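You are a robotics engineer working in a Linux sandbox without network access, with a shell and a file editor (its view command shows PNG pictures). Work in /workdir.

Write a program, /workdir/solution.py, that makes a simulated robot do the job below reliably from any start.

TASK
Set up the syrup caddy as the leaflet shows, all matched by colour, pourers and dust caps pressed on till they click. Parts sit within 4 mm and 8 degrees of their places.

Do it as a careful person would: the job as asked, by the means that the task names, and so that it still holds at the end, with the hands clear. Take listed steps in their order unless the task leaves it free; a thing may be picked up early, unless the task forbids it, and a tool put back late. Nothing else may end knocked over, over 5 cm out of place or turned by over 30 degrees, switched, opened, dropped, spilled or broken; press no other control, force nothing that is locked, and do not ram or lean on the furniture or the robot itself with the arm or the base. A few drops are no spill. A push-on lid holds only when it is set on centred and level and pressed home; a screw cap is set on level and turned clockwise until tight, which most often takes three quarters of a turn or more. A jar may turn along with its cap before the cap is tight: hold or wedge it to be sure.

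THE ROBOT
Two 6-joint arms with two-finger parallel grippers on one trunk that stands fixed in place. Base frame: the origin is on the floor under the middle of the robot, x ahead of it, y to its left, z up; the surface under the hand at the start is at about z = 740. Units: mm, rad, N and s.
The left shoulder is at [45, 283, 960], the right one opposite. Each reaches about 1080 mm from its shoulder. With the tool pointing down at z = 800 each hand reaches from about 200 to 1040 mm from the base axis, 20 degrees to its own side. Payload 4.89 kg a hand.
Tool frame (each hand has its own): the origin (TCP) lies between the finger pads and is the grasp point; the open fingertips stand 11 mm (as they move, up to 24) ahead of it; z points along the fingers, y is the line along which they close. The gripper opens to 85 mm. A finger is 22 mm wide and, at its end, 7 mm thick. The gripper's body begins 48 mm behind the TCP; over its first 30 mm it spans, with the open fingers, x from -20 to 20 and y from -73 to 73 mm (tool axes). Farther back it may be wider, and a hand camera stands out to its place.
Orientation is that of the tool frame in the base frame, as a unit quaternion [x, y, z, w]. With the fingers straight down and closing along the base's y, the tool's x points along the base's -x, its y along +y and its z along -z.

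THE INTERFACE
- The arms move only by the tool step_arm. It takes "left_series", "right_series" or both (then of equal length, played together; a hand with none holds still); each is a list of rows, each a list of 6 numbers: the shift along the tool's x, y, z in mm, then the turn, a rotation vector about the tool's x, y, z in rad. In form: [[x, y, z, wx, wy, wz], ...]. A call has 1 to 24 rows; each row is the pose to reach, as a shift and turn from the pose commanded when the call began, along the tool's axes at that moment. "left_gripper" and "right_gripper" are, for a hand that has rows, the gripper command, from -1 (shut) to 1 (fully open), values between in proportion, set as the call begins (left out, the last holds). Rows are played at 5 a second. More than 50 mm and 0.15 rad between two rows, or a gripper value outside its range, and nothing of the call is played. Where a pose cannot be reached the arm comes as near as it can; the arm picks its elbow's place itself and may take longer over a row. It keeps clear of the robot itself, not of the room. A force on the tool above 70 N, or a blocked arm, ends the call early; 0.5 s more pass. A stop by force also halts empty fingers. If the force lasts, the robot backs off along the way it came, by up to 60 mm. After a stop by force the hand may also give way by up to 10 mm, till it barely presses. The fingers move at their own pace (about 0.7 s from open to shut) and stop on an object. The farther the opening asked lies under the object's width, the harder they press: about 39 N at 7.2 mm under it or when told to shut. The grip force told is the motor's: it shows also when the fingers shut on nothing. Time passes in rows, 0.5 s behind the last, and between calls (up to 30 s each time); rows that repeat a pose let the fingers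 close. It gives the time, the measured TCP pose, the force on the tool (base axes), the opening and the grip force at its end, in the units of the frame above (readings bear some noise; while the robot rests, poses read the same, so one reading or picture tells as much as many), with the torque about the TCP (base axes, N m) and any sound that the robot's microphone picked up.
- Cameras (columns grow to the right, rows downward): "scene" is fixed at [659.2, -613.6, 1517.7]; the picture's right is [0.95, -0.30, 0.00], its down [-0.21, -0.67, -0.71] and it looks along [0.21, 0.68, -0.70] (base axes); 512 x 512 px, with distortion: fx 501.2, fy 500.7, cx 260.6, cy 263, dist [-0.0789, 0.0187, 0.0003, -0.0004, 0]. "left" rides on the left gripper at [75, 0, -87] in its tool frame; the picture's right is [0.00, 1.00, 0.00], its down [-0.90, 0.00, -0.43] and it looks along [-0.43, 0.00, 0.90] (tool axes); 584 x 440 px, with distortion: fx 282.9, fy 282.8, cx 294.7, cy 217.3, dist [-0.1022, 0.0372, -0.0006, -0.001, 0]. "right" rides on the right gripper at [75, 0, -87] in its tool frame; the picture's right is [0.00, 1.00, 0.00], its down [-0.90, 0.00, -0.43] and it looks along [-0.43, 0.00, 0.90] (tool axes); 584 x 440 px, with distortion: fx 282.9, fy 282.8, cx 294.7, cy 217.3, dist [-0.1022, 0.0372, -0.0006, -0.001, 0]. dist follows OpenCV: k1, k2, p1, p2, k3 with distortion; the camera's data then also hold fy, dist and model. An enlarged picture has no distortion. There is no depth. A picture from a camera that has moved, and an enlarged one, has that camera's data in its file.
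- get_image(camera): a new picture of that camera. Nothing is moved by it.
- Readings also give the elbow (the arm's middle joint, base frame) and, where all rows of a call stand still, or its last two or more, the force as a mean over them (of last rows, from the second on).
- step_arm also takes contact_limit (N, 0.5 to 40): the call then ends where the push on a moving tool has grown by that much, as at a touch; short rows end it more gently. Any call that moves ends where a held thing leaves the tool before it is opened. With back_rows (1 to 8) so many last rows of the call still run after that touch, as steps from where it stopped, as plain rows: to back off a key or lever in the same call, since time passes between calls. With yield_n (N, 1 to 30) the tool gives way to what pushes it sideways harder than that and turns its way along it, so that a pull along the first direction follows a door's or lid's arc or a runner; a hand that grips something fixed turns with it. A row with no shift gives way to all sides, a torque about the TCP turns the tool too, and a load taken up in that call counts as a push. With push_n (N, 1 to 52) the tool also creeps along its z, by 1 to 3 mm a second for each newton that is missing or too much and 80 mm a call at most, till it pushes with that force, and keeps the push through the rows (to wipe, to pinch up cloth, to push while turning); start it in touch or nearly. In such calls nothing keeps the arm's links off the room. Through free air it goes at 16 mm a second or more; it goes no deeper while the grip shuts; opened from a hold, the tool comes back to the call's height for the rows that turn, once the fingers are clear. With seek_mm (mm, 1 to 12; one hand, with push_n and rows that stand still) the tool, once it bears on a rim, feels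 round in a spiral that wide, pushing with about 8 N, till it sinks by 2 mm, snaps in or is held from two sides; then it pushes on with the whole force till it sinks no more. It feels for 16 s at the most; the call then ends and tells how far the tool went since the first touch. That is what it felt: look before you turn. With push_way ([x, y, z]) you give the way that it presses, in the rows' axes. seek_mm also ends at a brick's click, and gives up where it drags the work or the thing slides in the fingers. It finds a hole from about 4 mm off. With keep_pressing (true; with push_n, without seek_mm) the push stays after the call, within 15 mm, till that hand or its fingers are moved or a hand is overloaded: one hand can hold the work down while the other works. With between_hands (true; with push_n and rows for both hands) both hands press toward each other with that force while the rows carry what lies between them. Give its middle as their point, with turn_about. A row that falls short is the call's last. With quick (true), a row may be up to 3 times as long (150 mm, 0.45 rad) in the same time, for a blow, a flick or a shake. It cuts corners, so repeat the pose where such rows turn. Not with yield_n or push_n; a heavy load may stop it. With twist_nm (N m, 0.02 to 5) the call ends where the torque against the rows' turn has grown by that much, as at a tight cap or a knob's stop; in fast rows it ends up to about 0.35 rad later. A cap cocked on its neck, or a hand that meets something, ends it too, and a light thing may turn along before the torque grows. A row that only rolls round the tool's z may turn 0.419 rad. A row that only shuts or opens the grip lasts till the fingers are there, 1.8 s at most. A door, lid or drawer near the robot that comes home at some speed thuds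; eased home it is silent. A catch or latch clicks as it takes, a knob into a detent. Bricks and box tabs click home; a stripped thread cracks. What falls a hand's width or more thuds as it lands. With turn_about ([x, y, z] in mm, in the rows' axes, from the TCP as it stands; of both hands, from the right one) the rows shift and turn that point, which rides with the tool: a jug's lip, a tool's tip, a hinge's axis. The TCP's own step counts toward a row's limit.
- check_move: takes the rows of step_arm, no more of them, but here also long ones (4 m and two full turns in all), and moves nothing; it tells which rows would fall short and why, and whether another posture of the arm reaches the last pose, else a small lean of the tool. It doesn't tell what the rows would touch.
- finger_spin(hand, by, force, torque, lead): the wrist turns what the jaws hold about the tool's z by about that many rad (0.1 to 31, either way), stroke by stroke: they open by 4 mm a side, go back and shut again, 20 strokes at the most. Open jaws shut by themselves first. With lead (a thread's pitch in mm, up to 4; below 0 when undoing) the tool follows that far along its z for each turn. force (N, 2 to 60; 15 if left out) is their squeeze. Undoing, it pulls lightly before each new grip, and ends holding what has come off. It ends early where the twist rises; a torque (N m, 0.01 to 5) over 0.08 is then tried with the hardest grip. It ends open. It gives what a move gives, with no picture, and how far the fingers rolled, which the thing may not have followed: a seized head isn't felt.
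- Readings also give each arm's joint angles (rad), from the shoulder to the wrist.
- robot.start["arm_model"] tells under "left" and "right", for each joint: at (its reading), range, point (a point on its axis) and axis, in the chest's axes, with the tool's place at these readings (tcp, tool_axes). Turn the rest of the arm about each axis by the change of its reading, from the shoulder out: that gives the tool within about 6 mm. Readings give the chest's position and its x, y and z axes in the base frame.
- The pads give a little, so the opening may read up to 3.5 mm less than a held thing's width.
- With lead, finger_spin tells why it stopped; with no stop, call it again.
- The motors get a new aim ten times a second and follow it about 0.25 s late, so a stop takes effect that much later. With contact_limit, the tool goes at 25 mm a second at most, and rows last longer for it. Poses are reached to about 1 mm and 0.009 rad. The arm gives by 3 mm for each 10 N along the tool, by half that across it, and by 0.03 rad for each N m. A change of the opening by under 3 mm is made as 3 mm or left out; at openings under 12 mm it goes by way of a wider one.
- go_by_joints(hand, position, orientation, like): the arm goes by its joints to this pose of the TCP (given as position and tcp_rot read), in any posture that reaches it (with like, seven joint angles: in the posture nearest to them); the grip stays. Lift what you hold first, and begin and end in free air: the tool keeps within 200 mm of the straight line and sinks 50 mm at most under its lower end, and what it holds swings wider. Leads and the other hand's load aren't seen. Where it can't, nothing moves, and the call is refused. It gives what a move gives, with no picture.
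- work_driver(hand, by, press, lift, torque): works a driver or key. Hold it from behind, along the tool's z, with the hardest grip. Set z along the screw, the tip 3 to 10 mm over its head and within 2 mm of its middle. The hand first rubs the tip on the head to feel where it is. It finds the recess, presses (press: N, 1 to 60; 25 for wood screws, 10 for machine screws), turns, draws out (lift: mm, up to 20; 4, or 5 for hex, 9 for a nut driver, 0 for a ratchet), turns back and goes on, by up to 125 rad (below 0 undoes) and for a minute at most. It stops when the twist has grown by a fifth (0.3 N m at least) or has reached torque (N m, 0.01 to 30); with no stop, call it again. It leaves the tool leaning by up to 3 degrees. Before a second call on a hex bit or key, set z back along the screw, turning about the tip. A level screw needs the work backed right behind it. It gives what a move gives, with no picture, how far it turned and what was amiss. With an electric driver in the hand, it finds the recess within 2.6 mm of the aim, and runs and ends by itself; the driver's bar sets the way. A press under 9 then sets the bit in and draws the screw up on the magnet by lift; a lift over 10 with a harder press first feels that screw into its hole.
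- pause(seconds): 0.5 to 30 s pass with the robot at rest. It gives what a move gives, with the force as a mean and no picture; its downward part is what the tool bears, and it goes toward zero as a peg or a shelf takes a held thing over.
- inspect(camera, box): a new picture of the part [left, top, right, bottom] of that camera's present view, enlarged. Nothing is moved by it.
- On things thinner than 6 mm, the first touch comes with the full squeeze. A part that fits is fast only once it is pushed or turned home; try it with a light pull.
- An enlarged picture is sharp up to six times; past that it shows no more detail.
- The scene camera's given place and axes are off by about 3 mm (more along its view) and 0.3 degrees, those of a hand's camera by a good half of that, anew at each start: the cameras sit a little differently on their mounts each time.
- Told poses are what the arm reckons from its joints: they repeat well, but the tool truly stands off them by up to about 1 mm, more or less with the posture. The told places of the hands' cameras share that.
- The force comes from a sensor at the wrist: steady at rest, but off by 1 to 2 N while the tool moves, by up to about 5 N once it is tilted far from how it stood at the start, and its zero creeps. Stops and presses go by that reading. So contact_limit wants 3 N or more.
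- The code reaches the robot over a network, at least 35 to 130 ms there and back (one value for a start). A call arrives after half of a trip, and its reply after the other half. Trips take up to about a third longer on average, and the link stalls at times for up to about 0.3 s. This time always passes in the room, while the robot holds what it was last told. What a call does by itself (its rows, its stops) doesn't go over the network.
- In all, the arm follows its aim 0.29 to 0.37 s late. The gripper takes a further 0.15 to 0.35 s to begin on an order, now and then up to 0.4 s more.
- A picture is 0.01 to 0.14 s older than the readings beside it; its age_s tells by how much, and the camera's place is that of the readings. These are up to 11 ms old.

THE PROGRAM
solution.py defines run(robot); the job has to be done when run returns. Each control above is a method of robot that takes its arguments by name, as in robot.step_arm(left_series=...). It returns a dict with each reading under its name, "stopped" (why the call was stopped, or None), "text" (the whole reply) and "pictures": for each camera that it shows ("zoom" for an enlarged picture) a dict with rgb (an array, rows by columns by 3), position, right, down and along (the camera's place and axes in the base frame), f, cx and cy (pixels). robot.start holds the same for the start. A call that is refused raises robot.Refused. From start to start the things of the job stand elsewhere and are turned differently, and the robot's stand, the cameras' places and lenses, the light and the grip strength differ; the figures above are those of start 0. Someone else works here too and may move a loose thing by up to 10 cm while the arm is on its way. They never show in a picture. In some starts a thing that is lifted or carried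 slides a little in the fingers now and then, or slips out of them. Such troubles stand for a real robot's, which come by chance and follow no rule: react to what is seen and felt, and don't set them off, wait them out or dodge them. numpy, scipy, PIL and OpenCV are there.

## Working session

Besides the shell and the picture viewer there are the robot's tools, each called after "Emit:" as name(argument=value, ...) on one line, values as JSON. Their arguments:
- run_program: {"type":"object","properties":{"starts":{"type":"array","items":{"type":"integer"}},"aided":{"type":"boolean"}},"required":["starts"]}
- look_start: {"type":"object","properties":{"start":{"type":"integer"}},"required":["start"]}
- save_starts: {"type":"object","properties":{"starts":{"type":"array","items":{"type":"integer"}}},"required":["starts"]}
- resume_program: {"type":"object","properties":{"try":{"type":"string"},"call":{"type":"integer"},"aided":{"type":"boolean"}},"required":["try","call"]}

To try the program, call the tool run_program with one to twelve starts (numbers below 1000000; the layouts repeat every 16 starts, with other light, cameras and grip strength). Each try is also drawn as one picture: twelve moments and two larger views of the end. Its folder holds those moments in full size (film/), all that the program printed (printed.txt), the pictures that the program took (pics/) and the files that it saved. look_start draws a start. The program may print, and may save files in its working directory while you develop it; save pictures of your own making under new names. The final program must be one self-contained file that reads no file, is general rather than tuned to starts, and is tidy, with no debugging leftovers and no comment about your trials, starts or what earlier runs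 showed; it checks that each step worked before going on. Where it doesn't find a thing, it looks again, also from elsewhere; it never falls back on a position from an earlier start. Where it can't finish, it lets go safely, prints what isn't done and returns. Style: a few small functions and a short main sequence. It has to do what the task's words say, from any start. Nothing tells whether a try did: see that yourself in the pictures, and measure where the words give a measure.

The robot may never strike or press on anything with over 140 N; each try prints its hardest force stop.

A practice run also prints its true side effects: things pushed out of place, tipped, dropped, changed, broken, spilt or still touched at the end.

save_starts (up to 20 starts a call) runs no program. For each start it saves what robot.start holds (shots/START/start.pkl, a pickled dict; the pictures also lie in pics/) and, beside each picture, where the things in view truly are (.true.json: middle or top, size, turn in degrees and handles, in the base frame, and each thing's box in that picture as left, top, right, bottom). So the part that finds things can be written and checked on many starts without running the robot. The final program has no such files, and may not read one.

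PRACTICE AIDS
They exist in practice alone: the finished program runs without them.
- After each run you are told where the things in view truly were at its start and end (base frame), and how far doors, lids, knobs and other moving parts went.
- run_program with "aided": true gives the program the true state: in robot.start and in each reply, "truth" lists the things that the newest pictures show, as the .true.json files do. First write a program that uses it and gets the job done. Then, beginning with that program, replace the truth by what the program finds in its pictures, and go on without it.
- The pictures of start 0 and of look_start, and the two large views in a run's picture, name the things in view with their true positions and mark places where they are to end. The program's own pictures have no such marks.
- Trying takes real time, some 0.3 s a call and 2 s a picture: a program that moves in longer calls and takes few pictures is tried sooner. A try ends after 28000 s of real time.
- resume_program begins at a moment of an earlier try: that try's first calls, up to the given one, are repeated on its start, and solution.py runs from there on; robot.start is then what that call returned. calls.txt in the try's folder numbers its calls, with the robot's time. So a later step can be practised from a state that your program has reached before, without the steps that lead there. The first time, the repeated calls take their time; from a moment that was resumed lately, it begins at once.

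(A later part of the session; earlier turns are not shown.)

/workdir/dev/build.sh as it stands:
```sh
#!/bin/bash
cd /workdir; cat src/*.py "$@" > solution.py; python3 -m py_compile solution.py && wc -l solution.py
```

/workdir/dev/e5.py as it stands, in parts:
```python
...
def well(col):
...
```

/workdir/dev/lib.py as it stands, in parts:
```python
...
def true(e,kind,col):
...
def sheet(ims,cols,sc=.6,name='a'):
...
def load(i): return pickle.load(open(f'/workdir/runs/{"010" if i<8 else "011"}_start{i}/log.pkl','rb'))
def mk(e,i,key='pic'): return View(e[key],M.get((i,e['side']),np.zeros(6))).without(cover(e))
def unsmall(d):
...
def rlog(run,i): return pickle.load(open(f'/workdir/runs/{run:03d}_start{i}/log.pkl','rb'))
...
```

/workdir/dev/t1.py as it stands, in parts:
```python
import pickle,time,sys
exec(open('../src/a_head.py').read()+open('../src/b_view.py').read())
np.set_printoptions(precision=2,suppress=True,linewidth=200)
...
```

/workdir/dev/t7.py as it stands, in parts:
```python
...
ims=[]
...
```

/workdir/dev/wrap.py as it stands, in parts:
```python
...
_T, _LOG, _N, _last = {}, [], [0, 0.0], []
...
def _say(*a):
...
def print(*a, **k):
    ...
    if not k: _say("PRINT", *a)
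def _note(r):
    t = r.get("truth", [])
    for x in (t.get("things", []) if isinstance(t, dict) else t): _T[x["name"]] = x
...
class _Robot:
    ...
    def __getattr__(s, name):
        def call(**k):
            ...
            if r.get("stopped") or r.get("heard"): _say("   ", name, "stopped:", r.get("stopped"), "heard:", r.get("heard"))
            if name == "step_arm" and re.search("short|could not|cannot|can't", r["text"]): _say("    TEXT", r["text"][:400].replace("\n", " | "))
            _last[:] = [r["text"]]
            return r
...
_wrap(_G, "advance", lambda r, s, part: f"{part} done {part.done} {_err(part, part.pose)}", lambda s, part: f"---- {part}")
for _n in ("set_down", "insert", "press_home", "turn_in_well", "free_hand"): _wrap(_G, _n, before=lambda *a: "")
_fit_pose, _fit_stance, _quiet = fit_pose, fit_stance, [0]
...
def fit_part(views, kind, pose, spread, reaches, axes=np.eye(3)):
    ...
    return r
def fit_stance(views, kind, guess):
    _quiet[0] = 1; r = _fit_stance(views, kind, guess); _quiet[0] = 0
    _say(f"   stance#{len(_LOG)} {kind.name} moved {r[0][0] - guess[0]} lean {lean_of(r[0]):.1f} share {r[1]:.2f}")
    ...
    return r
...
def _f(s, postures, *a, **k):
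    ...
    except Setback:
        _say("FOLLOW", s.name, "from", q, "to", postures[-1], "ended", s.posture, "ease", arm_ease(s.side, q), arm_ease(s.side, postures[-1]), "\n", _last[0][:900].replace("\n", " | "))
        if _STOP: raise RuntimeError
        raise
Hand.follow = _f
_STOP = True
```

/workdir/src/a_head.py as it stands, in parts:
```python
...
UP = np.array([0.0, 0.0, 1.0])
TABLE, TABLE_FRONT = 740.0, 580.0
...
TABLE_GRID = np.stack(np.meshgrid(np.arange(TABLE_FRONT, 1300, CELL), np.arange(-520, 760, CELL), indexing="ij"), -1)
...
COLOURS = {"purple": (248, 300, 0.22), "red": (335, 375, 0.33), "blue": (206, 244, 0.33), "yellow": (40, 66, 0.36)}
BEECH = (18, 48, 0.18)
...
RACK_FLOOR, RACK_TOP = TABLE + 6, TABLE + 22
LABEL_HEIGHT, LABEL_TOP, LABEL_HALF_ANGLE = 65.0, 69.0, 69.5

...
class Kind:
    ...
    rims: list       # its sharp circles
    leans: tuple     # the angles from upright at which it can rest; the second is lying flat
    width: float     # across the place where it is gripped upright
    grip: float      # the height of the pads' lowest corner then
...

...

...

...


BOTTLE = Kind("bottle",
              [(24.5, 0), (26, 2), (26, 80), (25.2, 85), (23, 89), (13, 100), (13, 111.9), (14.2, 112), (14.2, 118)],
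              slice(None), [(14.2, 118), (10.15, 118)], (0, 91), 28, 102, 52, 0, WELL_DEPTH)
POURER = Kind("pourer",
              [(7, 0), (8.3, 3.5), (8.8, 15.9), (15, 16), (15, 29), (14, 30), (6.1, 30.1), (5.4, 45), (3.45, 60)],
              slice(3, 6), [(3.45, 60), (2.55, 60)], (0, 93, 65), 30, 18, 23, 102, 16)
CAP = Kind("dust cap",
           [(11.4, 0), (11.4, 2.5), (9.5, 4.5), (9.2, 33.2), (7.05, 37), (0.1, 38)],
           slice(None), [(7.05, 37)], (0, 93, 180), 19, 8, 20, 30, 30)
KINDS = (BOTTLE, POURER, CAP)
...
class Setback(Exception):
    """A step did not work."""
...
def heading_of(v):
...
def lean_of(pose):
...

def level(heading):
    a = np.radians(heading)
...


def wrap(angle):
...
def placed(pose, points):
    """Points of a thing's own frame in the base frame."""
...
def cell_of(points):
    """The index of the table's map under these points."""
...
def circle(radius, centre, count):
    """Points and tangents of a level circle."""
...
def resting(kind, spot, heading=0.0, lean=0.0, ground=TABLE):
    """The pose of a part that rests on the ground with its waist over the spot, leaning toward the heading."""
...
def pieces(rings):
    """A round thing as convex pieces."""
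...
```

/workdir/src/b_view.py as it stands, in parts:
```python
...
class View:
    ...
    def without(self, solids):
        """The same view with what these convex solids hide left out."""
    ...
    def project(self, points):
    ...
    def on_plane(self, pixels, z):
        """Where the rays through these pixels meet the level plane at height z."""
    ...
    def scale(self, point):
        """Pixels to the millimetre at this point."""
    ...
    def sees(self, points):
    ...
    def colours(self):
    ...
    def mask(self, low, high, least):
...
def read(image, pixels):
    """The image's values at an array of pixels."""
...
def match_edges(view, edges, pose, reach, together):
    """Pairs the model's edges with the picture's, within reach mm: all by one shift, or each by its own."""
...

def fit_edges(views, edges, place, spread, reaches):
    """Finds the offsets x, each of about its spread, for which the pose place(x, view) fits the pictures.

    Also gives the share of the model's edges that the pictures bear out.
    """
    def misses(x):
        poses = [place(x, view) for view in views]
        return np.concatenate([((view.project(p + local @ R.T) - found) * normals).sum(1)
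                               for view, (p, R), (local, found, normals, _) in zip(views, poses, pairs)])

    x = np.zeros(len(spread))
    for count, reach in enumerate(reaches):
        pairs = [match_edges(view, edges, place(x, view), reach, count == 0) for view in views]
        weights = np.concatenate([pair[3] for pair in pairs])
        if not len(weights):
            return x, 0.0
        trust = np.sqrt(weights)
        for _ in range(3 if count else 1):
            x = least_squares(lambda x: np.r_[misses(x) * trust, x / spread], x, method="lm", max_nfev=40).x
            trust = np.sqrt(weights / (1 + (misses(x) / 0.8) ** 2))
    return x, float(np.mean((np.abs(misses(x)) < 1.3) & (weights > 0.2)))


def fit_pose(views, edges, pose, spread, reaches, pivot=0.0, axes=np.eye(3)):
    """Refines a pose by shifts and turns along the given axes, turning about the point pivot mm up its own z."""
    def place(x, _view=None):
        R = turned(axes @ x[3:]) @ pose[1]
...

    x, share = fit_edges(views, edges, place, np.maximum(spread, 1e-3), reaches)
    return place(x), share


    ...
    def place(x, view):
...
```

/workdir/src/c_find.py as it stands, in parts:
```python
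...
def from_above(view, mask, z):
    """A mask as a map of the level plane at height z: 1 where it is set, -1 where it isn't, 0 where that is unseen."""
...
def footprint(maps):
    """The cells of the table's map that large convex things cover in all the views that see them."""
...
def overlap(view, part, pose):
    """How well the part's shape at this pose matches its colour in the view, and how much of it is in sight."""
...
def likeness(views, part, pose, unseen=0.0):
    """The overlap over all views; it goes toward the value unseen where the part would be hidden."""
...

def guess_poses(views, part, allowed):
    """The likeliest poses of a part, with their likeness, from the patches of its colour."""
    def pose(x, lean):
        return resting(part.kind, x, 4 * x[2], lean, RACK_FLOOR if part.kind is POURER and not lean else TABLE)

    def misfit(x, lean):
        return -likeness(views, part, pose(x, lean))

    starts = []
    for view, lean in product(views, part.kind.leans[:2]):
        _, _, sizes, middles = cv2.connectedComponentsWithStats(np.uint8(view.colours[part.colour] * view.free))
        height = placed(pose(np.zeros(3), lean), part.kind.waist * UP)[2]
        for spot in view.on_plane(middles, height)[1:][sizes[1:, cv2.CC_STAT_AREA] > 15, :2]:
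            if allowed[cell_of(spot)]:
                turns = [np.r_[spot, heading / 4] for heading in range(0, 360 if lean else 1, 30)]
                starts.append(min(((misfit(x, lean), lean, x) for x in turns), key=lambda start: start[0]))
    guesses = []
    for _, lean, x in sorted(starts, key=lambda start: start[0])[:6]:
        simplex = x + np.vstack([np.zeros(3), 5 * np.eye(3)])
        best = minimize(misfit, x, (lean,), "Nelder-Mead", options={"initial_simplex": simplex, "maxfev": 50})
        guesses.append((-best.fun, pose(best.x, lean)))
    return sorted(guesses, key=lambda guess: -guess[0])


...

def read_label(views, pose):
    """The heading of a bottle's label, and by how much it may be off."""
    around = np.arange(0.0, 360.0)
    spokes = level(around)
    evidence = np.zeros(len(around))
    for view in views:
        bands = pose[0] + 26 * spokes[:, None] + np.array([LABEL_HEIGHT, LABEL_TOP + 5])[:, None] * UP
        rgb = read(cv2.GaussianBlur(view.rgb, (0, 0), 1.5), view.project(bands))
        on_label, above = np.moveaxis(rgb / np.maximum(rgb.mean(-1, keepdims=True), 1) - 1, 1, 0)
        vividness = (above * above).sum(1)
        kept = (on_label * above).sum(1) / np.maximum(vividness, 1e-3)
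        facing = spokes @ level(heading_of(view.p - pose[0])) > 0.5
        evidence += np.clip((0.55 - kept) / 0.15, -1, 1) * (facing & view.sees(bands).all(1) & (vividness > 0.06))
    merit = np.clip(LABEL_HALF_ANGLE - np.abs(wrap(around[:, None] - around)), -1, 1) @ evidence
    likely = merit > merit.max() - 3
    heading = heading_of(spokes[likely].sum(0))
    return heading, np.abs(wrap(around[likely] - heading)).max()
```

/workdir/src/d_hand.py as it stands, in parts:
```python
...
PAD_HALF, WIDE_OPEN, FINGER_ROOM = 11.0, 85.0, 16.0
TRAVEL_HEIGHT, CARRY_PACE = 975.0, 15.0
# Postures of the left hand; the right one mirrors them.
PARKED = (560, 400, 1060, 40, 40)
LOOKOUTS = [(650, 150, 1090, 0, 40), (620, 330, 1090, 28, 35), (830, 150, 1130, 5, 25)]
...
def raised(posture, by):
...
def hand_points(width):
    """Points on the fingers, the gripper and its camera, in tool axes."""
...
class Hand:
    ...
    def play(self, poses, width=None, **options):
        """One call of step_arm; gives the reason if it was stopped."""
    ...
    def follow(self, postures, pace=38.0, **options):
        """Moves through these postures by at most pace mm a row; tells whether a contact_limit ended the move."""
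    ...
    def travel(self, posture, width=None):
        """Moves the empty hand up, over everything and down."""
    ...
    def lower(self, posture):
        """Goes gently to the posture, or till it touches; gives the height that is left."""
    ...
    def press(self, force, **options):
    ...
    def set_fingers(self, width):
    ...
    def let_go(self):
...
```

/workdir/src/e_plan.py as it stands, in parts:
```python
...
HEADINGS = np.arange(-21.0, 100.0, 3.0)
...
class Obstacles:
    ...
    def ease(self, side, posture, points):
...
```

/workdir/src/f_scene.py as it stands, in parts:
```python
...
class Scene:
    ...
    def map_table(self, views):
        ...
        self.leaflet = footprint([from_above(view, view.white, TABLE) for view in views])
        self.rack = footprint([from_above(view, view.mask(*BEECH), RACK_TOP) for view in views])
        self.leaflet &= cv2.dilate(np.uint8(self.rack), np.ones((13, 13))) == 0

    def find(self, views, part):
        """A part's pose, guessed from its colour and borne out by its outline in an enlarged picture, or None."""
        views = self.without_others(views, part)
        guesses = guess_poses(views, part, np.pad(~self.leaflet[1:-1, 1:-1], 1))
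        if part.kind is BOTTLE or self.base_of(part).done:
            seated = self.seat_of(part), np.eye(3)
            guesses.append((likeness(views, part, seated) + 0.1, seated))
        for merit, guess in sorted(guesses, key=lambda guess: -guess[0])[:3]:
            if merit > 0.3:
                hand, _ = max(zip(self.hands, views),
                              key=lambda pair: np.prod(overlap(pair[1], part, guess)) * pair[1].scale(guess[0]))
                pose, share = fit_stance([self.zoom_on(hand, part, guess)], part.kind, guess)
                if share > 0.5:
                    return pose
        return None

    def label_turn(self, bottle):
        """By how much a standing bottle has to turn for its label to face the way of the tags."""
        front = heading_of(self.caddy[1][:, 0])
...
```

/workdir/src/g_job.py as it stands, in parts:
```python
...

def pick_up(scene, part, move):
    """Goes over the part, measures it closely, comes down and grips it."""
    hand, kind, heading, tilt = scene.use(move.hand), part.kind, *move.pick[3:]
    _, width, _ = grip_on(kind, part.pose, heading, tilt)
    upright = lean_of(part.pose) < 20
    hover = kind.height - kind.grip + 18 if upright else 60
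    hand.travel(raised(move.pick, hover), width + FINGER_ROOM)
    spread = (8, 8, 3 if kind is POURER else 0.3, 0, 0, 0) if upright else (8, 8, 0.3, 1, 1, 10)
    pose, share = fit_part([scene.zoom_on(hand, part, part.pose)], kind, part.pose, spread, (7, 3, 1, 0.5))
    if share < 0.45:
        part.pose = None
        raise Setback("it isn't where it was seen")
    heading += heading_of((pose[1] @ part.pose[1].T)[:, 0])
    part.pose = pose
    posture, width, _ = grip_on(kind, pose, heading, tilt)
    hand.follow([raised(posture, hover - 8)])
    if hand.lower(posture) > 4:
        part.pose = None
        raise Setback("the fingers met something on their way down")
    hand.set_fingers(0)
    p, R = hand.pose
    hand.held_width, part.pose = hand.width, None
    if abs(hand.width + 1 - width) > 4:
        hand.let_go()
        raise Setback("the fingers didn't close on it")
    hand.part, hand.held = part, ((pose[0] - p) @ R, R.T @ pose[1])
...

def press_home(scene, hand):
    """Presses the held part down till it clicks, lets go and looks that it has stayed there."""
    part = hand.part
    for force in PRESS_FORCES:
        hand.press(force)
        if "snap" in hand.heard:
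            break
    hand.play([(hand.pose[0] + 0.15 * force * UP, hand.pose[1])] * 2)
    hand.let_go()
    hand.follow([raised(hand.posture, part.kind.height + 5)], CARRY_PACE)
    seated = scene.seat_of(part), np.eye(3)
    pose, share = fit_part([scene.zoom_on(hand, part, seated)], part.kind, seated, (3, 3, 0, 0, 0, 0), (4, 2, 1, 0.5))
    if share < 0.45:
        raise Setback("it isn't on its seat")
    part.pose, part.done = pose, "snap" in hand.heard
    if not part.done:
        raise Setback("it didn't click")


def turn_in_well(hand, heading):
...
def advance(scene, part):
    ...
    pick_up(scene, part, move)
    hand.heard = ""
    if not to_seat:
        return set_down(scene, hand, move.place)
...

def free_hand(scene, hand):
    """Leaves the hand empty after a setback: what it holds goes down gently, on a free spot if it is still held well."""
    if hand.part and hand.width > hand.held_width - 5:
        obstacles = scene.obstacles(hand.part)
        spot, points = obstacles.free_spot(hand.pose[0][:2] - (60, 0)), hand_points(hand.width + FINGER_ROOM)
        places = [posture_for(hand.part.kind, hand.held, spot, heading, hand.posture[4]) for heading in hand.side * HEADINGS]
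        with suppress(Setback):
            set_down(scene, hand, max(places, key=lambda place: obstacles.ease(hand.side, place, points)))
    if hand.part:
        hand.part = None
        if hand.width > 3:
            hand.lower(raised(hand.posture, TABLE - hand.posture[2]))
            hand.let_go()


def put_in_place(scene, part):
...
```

View /workdir/pics/a.png

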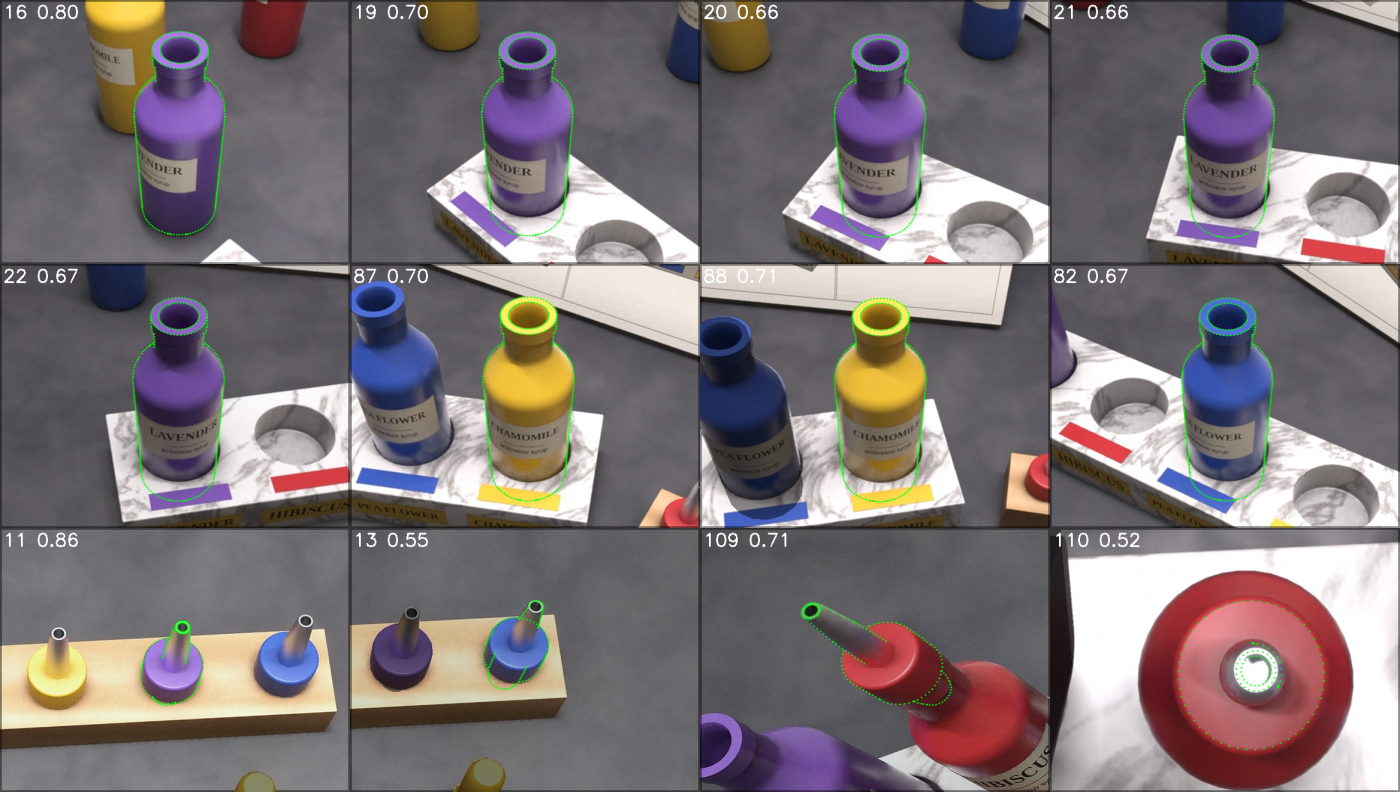

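```bash
cd /workdir; cat > dev/t9.py <<'EOF'
exec(open('/workdir/dev/lib.py').read())
L=rlog(13,1);ims=[]
for i in (16,19,20,21,22,87,88,82,93,79,84,90):
    e=L[i];v=unsmall(e['view']);p=e['fit'][0][0]
    a=heading_of(v.p-p)+np.arange(-80,80,.5);hs=np.arange(82,24,-.25)
    P=p+26*level(a)[None]+hs[:,None,None]*UP
    im=np.uint8(read(v.rgb,v.project(P))[:,:,::-1]).copy()
    for h in(65,69,74,36): cv2.line(im,(0,int((82-h)*4)),(8,int((82-h)*4)),(0,255,0))
    ims.append(im)
cv2.imwrite('pics/a.png',np.vstack([np.hstack(ims[i:i+4]) for i in range(0,12,4)]))
EOF
python3 dev/t9.py; sed -n 1,60p dev/t7.py
```

```text
from lib import *
ims=[]
for i in (8,9,10,11,12):
    L=load(i);E=[e for e in L if e['tag'][0]=='mess']
    V=[mk(e,i) for e in E];c,sh=find_caddy(V);lf=find_leaflet(V,c)
    V=[v.without([placed(c,box((TAG_X-8,TAG_X+8),(-150,150),[0]))]) for v in V]
    for kn in('bottle','cap','pourer'):
        K=KN[kn][0];s=''
        for col in COLOURS:
            b,tt=true(E[1],kn,col)
            if kn=='bottle' and b[2]>748 and tt['tilt']==0: g=[(1,(b,np.eye(3)))]
            else:
                g=guess_poses(V,Part(K,col),lf)
                err=np.linalg.norm(placed(g[0][1],K.height/2*UP)[:2]-tt['centre'][:2])
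                s+=' | %s %.2f e%.0f l%.0f/%d'%(col[0],g[0][0],err,lean_of(g[0][1]),tt['tilt'])
                for e in L:
                    if e['tag']==('lying',kn,col):
                        t=time.time();v=mk(e,i,'zoom');p,sh=fit_stance([v],K,g[0][1]);t2=true(e,kn,col)[1]
                        s+=' Z %.2f e%.1f l%.0f'%(sh,np.linalg.norm(placed(p,K.height/2*UP)-t2['centre']),lean_of(p));ims.append(draw(v,lambda eye:part_edges(K,eye),p))
            V=[v.without(pieces(placed(g[0][1],K.rings))) for v in V]
        print(i,kn[:3],s)
print(time.time()-t)
sheet(ims,6,.5)
for i in (8,9,10,11,12):
    s=''
    for e in load(i):
        if e['tag'][0] in('loose','seated'):
            b,t=true(e,'bottle',e['tag'][2]);v=mk(e,i,'zoom')
            v=v.without([p for c in COLOURS if c!=e['tag'][2] and np.linalg.norm(true(e,'bottle',c)[0]-v.p)<np.linalg.norm(b-v.p) for p in pieces(placed((true(e,'bottle',c)[0],np.eye(3)),BOTTLE.rings))])
            p,sh=fit_part([v],BOTTLE,(b,np.eye(3)),(5,5,.3,0,0,0),(5,2,1))
            h,d=read_label([v],p);s+=' | %s%s %.2f v%.0f e%.1f±%.0f'%(e['tag'][0][0],e['tag'][2][0],sh,wrap(heading_of(v.p-b)-t['yaw']+90),wrap(h-t['yaw']+90),d)
    print(i,s)
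```

View /workdir/pics/a.png

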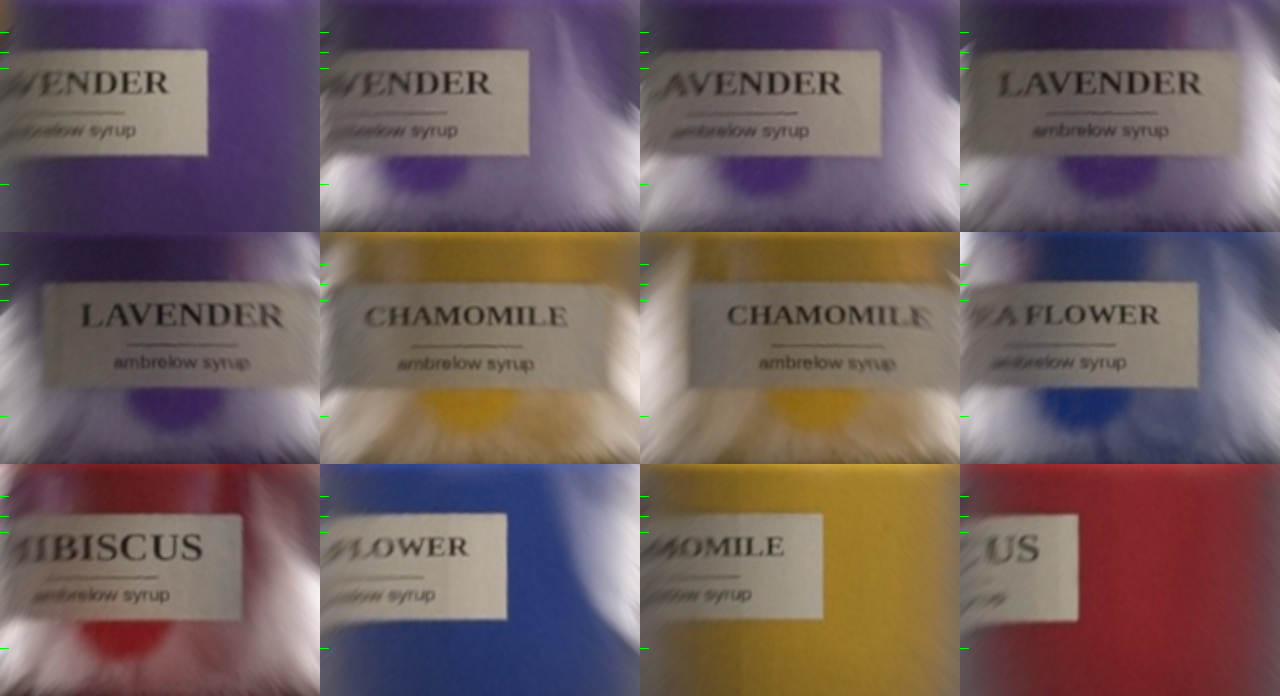

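```bash
cd /workdir; python3 - <<'EOF'
s=open('src/c_find.py').read()
i=s.index('def read_label')
s=s[:i]+'''def read_label(views, pose):
    """The heading of a bottle's label, and by how much it may be off: roughly by its paleness, finely by its ends."""
    around = np.arange(0.0, 360.0)
    spokes = level(around)
    wall = pose[0] + 26 * spokes[:, None] + np.r_[LABEL_HEIGHTS, LABEL_HEIGHTS[-1] + 7][:, None] * UP
    pale, border = np.zeros((2, len(around)))
    for view in views:
        rgb = read(cv2.GaussianBlur(view.rgb, (0, 0), 1.0), view.project(wall)) + 5
        seen = (spokes @ level(heading_of(view.p - pose[0])) > 0.5) & view.sees(wall).all(1)
        tint = rgb / rgb.mean(-1, keepdims=True) - 1
        vividness = (tint[:, -1] ** 2).sum(1)
        kept = (tint[:, -4:-1].mean(1) * tint[:, -1]).sum(1) / np.maximum(vividness, 1e-3)
        pale += np.clip((0.45 - kept) / 0.15, -1, 1) * seen * (vividness > 0.06)
        step = np.linalg.norm(np.log(np.roll(rgb, 1, 0) / np.roll(rgb, -1, 0)), axis=-1)
        border += np.percentile(step, 25, axis=1) * seen
    within = LABEL_HALF_ANGLE - np.abs(wrap(around[:, None] - around))
    merit = np.clip(within, -1, 1) @ pale + 50 * (np.abs(within) < 1) @ border
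    likely = merit > merit.max() - 4
    heading = heading_of(spokes[likely].sum(0))
    return heading, np.abs(wrap(around[likely] - heading)).max()


'''
open('src/c_find.py','w').write(s)
s=open('src/a_head.py').read()
s=s.replace("LABEL_HEIGHT, LABEL_TOP, LABEL_HALF_ANGLE = 65.0, 69.0, 69.5","LABEL_HEIGHTS, LABEL_HALF_ANGLE = np.arange(46.0, 68.0), 69.5")
open('src/a_head.py','w').write(s)
EOF
cat > dev/t10.py <<'EOF'
from lib import *
for i in (8,9,10,11,12):
    s=''
    for e in load(i):
        if e['tag'][0] in('loose','seated'):
            b,t=true(e,'bottle',e['tag'][2]);v=mk(e,i,'zoom')
            v=v.without([p for c in COLOURS if c!=e['tag'][2] and np.linalg.norm(true(e,'bottle',c)[0]-v.p)<np.linalg.norm(b-v.p) for p in pieces(placed((true(e,'bottle',c)[0],np.eye(3)),BOTTLE.rings))])
            p,sh=fit_part([v],BOTTLE,(b,np.eye(3)),(5,5,.3,0,0,0),(5,2,1))
            h,d=read_label([v],p);s+=' | %s%s v%.0f e%.1f±%.0f'%(e['tag'][0][0],e['tag'][2][0],wrap(heading_of(v.p-b)-t['yaw']+90),wrap(h-t['yaw']+90),d)
    print(i,s)
L=rlog(13,1);s=''
for i in (16,19,20,21,22,87,88,82,93,79,84,90):
    e=L[i];v=unsmall(e['view']);p=e['fit'][0]
    t=min((t for n,t in e['T'].items() if 'bottle' in n),key=lambda t:np.linalg.norm(p[0][:2]-t['centre'][:2]))
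    h,d=read_label([v],p);s+=' | v%.0f e%.1f±%.0f'%(wrap(heading_of(v.p-p[0])-t['yaw']+90),wrap(h-t['yaw']+90),d)
print(s)
EOF
cd dev; python3 t10.py
```

```text
8  | lp v48 e-1.0±0 | lr v25 e-0.0±0 | lb v7 e6.5±12 | ly v4 e4.5±12 | sr v46 e-1.0±0 | sr v21 e-0.5±1 | sb v44 e-1.0±0 | sb v19 e2.3±2 | sy v46 e0.0±0 | sy v21 e0.5±0
9  | lp v41 e-1.0±0 | lr v31 e-1.0±0 | lb v8 e-11.4±31 | ly v23 e0.0±0 | sr v46 e-0.5±0 | sr v21 e1.0±3 | sb v44 e-1.0±0 | sb v19 e2.7±4 | sy v43 e-1.0±0 | sy v19 e0.0±1
10  | lp v46 e0.0±0 | lr v5 e6.0±12 | lb v4 e4.0±12 | ly v-15 e-0.5±0 | sr v45 e-1.0±0 | sb v46 e0.0±0 | sb v21 e3.8±4 | sy v44 e-1.0±0 | sy v19 e0.0±1
11  | lp v-1 e-0.5±12 | lr v63 e-1.0±0 | lb v14 e1.0±0 | ly v10 e-1.0±0 | sr v45 e0.0±0 | sr v20 e0.0±0 | sb v43 e-1.0±0 | sb v18 e1.6±4 | sy v47 e0.0±0 | sy v22 e0.0±0
12  | lp v64 e-1.0±0 | lr v25 e-0.0±0 | lb v46 e-0.0±0 | ly v56 e-1.0±0 | sr v47 e-0.5±0 | sr v46 e-0.5±0 | sb v46 e-1.0±0 | sb v42 e-1.0±0 | sy v24 e-0.5±0
 | v45 e-1.0±0 | v45 e-0.5±0 | v29 e-0.5±0 | v9 e-1.5±2 | v-11 e-26.9±28 | v7 e7.5±12 | v-13 e0.0±1 | v30 e0.5±0 | v29 e0.5±0 | v55 e-1.0±0 | v57 e-1.0±0 | v89 e-1.0±0
```

```bash
cd /workdir; cat > dev/ed.py <<'EOF'
def sub(f,*pairs):
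    s=open('/workdir/src/'+f).read()
    for a,b in zip(pairs[::2],pairs[1::2]):
        assert s.count(a)==1,(f,s.count(a),a)
        s=s.replace(a,b)
    open('/workdir/src/'+f,'w').write(s)
def func(f,name,new):
    """replace a def (top level or method) by new text"""
    import re
    s=open('/workdir/src/'+f).read()
    m=re.search(r'^( *)def '+name+r'\(',s,re.M);ind=m.group(1)
    e=re.search(r'\n\n+(?= {0,%d}\S)|\n*\Z'%len(ind),s[m.start():])
    open('/workdir/src/'+f,'w').write(s[:m.start()]+new.strip('\n')+s[m.start()+e.start():])
EOF
cd dev; python3 - <<'EOF'
from ed import *
sub('a_head.py',"np.arange(46.0, 68.0), 69.5","np.arange(46.0, 68.0), 69.0",
"    leans: tuple     # the angles from upright at which it can rest; the second is lying flat\n",
"    stands: list     # the ways in which it can stand, as (angle from upright, height of the ground)\n    lies: list       # the angles from upright at which it can lie\n",
"[(14.2, 118), (10.15, 118)], (0, 91),","[(14.2, 118), (10.15, 118)], [(0, TABLE)], [91],",
"(2.55, 60)], (0, 93, 65),","(2.55, 60)], [(0, RACK_FLOOR), (0, TABLE)], [93, 65],",
"[(7.05, 37)], (0, 93, 180),","[(7.05, 37)], [(0, TABLE), (180, TABLE)], [93],",
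"def level(heading):",'''def is_upright(pose):
    return lean_of(pose) < 20


def level(heading):''')
sub('c_find.py',"50 * (np.abs(within) < 1) @ border","50 * np.clip(1.5 - np.abs(within), 0, 1) @ border")
func('b_view.py','fit_edges','''
def fit_edges(views, edges, place, spread, reaches):
    """Finds the offsets x, each within three times its spread, for which the pose place(x, view) fits the pictures.

    Also gives the share of the model's edges that the pictures bear out.
    """
    def offsets(u):
        return 3 * np.tanh(u / 3) * spread

    def misses(u):
        poses = [place(offsets(u), view) for view in views]
        return np.concatenate([((view.project(placed(pose, local)) - found) * normals).sum(1)
                               for view, pose, (local, found, normals, _) in zip(views, poses, pairs)])

    u = np.zeros(len(spread))
    for count, reach in enumerate(reaches):
        pairs = [match_edges(view, edges, place(offsets(u), view), reach, count == 0) for view in views]
        weights = np.concatenate([pair[3] for pair in pairs])
        if not len(weights):
            return offsets(u), 0.0
        trust = np.sqrt(weights)
        for _ in range(3 if count else 1):
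            u = least_squares(lambda u: np.r_[misses(u) * trust, u], u, method="lm", max_nfev=40).x
            trust = np.sqrt(weights / (1 + (misses(u) / 0.8) ** 2))
    return offsets(u), float(np.mean((np.abs(misses(u)) < 1.3) & (weights > 0.2)))
''')
sub('b_view.py',"place, np.maximum(spread, 1e-3), reaches","place, spread, reaches")
func('c_find.py','guess_poses','''
def guess_poses(views, part, allowed):
    """The likeliest standing and lying poses of a part, with their likeness, from the patches of its colour."""
    def pose(x):
        return resting(part.kind, x, 4 * x[2], lean, ground)

    def misfit(x):
        return -likeness(views, part, pose(x))

    guesses = []
    for lean, ground in part.kind.stands[0], (part.kind.lies[0], TABLE):
        height, starts = placed(pose(np.zeros(3)), part.kind.waist * UP)[2], []
        for view in views:
            _, _, sizes, middles = cv2.connectedComponentsWithStats(np.uint8(view.colours[part.colour] * view.free))
            spots = view.on_plane(middles, height)[1:][sizes[1:, cv2.CC_STAT_AREA] > 15, :2]
            starts += [min((np.r_[spot, heading / 4] for heading in range(0, 360 if lean else 1, 30)), key=misfit)
                       for spot in spots if allowed[cell_of(spot)]]
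        for x in sorted(starts, key=misfit)[:4]:
            simplex = x + np.vstack([np.zeros(3), 5 * np.eye(3)])
            best = minimize(misfit, x, method="Nelder-Mead", options={"initial_simplex": simplex, "maxfev": 50})
            guesses.append((0.1 * (lean == 0) - best.fun, pose(best.x)))
    return guesses
''')
func('c_find.py','fit_stance','''
def fit_stance(view, kind, guess):
    """The pose that fits best among the ways in which a part can rest about as guessed, and its share of edges."""
    spot, heading = placed(guess, kind.waist * UP), heading_of(guess[1][:, 2])
    poses, spread = [resting(kind, spot, 0, *stand) for stand in kind.stands], (8, 8, 0.4, 0, 0, 0)
    if is_upright(guess) and guess[0][2] > RACK_FLOOR + 2:
        poses = [guess]
    elif abs(guess[1][2, 2]) < 0.9:
        poses = [resting(kind, spot, heading + turn, lean) for lean in kind.lies for turn in (-15, 0, 15, 165, 180, 195)]
        spread = (8, 8, 1, 1.5, 1.5, 15)
    return max((fit_part([view], kind, pose, spread, (9, 4, 2, 1, 0.5)) for pose in poses), key=lambda fit: fit[1])
''')
sub('d_hand.py',"PARKED = (560, 400, 1060, 40, 40)","PARKED = (420, 420, 1130, 60, 25)")
func('f_scene.py','find','''
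    def find(self, views, part):
        """A part's pose, guessed from its colour and borne out by its outline in an enlarged picture, or None."""
        views = self.without_others(views, part)
        guesses = guess_poses(views, part, np.pad(~self.leaflet[1:-1, 1:-1], 1))
        if part.kind is BOTTLE or self.base_of(part).done:
            seated = self.seat_of(part), np.eye(3)
            guesses.append((likeness(views, part, seated) + 0.2, seated))
        best, best_share = None, 0.5
        for merit, guess in sorted(guesses, key=lambda guess: -guess[0])[:5]:
            if merit > 0.3 and best_share < 0.65:
                hand, _ = max(zip(self.hands, views),
                              key=lambda pair: np.prod(overlap(pair[1], part, guess)) * pair[1].scale(guess[0]))
                pose, share = fit_stance(self.zoom_on(hand, part, guess), part.kind, guess)
                if share > best_share:
                    best, best_share = pose, share
        return best
''')
func('g_job.py','pick_up','''
def pick_up(scene, part, move):
    """Goes over the part, measures it closely, comes down and grips it."""
    hand, kind, heading, tilt = scene.use(move.hand), part.kind, *move.pick[3:]
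    expected, part.pose = part.pose, None
    hover = kind.height - kind.grip + 18 if is_upright(expected) else 60
    hand.travel(raised(move.pick, hover), grip_on(kind, expected, heading, tilt)[1] + FINGER_ROOM)
    pose, share = fit_stance(scene.zoom_on(hand, part, expected), kind, expected)
    if share < 0.45:
        raise Setback("it isn't where it was seen")
    if pose[1][:, 2] @ expected[1][:, 2] < 0.93:
        part.pose = pose
        raise Setback("it doesn't lie as it seemed to")
    posture, width, _ = grip_on(kind, pose, heading + heading_of((pose[1] @ expected[1].T)[:, 0]), tilt)
    hand.follow([raised(posture, hover - 8)])
    if hand.lower(posture) > 4:
        raise Setback("the fingers met something on their way down")
    hand.set_fingers(0)
    p, R = hand.pose
    hand.held_width = hand.width
    if abs(hand.width + 1 - width) > 4:
        hand.let_go()
        raise Setback("the fingers didn't close on it")
    hand.part, hand.held, hand.heard = part, ((pose[0] - p) @ R, R.T @ pose[1]), ""
''')
func('g_job.py','press_home','''
def press_home(scene, hand):
    """Presses the held part down till it clicks, lets go and looks that it has stayed there."""
    part = hand.part
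    for force in PRESS_FORCES:
        hand.press(force)
        if "snap" in hand.heard:
            part.done = True
            break
    part.pose = scene.seat_of(part), np.eye(3)
    hand.play([(hand.pose[0] + 0.15 * force * UP, hand.pose[1])] * 2)
    hand.let_go()
    hand.follow([raised(hand.posture, part.kind.height - part.kind.grip + 18)], CARRY_PACE)
    pose, share = fit_stance(scene.zoom_on(hand, part, part.pose), part.kind, part.pose)
    if share > 0.45:
        part.pose = np.r_[pose[0][:2], part.pose[0][2]], pose[1]
    if not part.done:
        raise Setback("it didn't click")
''')
sub('g_job.py','''    hand.heard = ""
    if not to_seat''','''    if not to_seat''')
func('g_job.py','free_hand','''
def free_hand(scene, hand):
    """Leaves the hand empty after a setback: what it holds goes down gently, on a free spot if it is still held well."""
    part, hand.part = hand.part, None
    if part and hand.width > hand.held_width - 5:
        obstacles = scene.obstacles(part)
        spot, points = obstacles.free_spot(hand.pose[0][:2] - (60, 0)), hand_points(hand.width + FINGER_ROOM)
        places = [posture_for(part.kind, hand.held, spot, heading, hand.posture[4]) for heading in hand.side * HEADINGS]
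        with suppress(Setback):
            hand.travel(raised(max(places, key=lambda place: obstacles.ease(hand.side, place, points)), 20))
    if part and hand.width > 3:
        with suppress(Setback):
            hand.lower(raised(hand.posture, TABLE - hand.posture[2]))
        hand.let_go()
''')
import re,glob
for f in glob.glob('/workdir/src/[e-g]*.py'):
    s=open(f).read();s=re.sub(r'lean_of\(([\w.]+)\) < 20',r'is_upright(\1)',s);open(f,'w').write(s)
s=open('wrap.py').read()
s=s.replace('''def fit_stance(views, kind, guess):
    _quiet[0] = 1; r = _fit_stance(views, kind, guess)''','''def fit_stance(view, kind, guess):
    views = [view]; _quiet[0] = 1; r = _fit_stance(view, kind, guess)''')
s=s.replace('''re.search("short|could not|cannot|can't", r["text"]): _say("    TEXT", r["text"][:400].replace("\\n", " | "))''','''"out of reach" in r["text"]: _say("    TEXT", re.findall(".*out of reach.*", r["text"]))''')
s=s.replace(''', "\\n", _last[0][:900].replace("\\n", " | "))''',')').replace('_STOP = True','_STOP = False')
s=s.replace('''def _note(r):''','''def _note(r):
    if _N[0] > 900: raise RuntimeError("too many calls")''')
open('wrap.py','w').write(s)
EOF
cd ..; dev/build.sh dev/wrap.py; cat > dev/t11.py <<'EOF'
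from lib import *
L=rlog(13,1);ims=[]
for i in [j for j,e in enumerate(L) if e['tag']=='map'][:1]+[j for j,e in enumerate(L) if e['tag']=='map'][-1:]:
    e=L[i]
    for d in e['views']: ims.append(np.uint8(unsmall(d).rgb[:,:,::-1]))
    n=TABLE_GRID.shape[:2];u=lambda k:np.unpackbits(e[k])[:n[0]*n[1]].reshape(n)
    m=np.dstack([u('leaflet')*255,u('rack')*255,u('rack')*0]).astype(np.uint8)
    for t in e['T'].values(): cv2.circle(m,tuple(int(x) for x in cell_of(np.array(t['centre']))[::-1]),2,(0,0,255),-1)
    ims.append(m[::-1,::-1])
sheet(ims,3,.8)
EOF
cd dev; python3 t11.py
```

```text
1274 solution.py
```

View /workdir/pics/a.png

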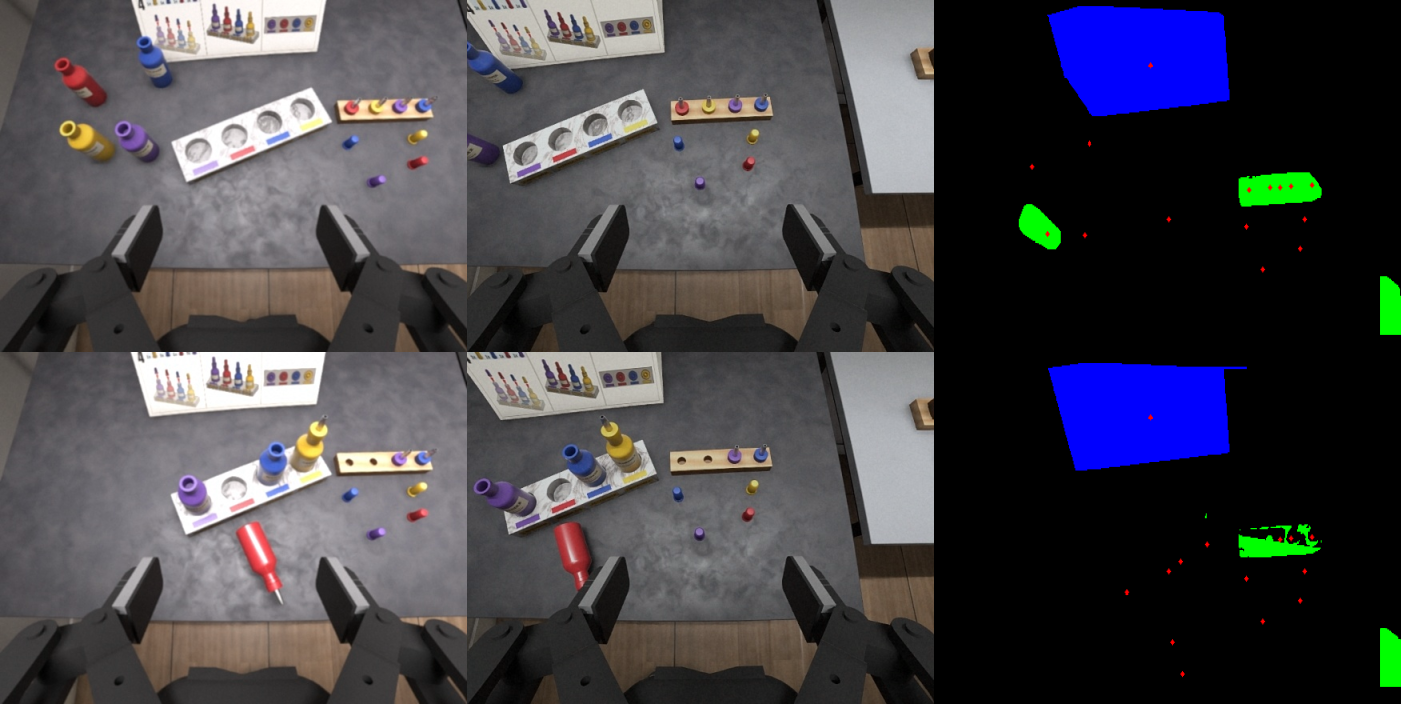

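```bash
cd /workdir/dev; python3 - <<'EOF'
from ed import *
sub('f_scene.py',"""        self.rack = footprint([from_above(view, view.mask(*BEECH), RACK_TOP) for view in views])
""","""        beech = [from_above(view, view.mask(*BEECH) * (1 - view.colours["yellow"]), RACK_TOP) for view in views]
        self.rack = np.any([footprint([seen]) for seen in beech], 0)
""")
EOF
cd ..; dev/build.sh dev/wrap.py
```

```text
1275 solution.py
```

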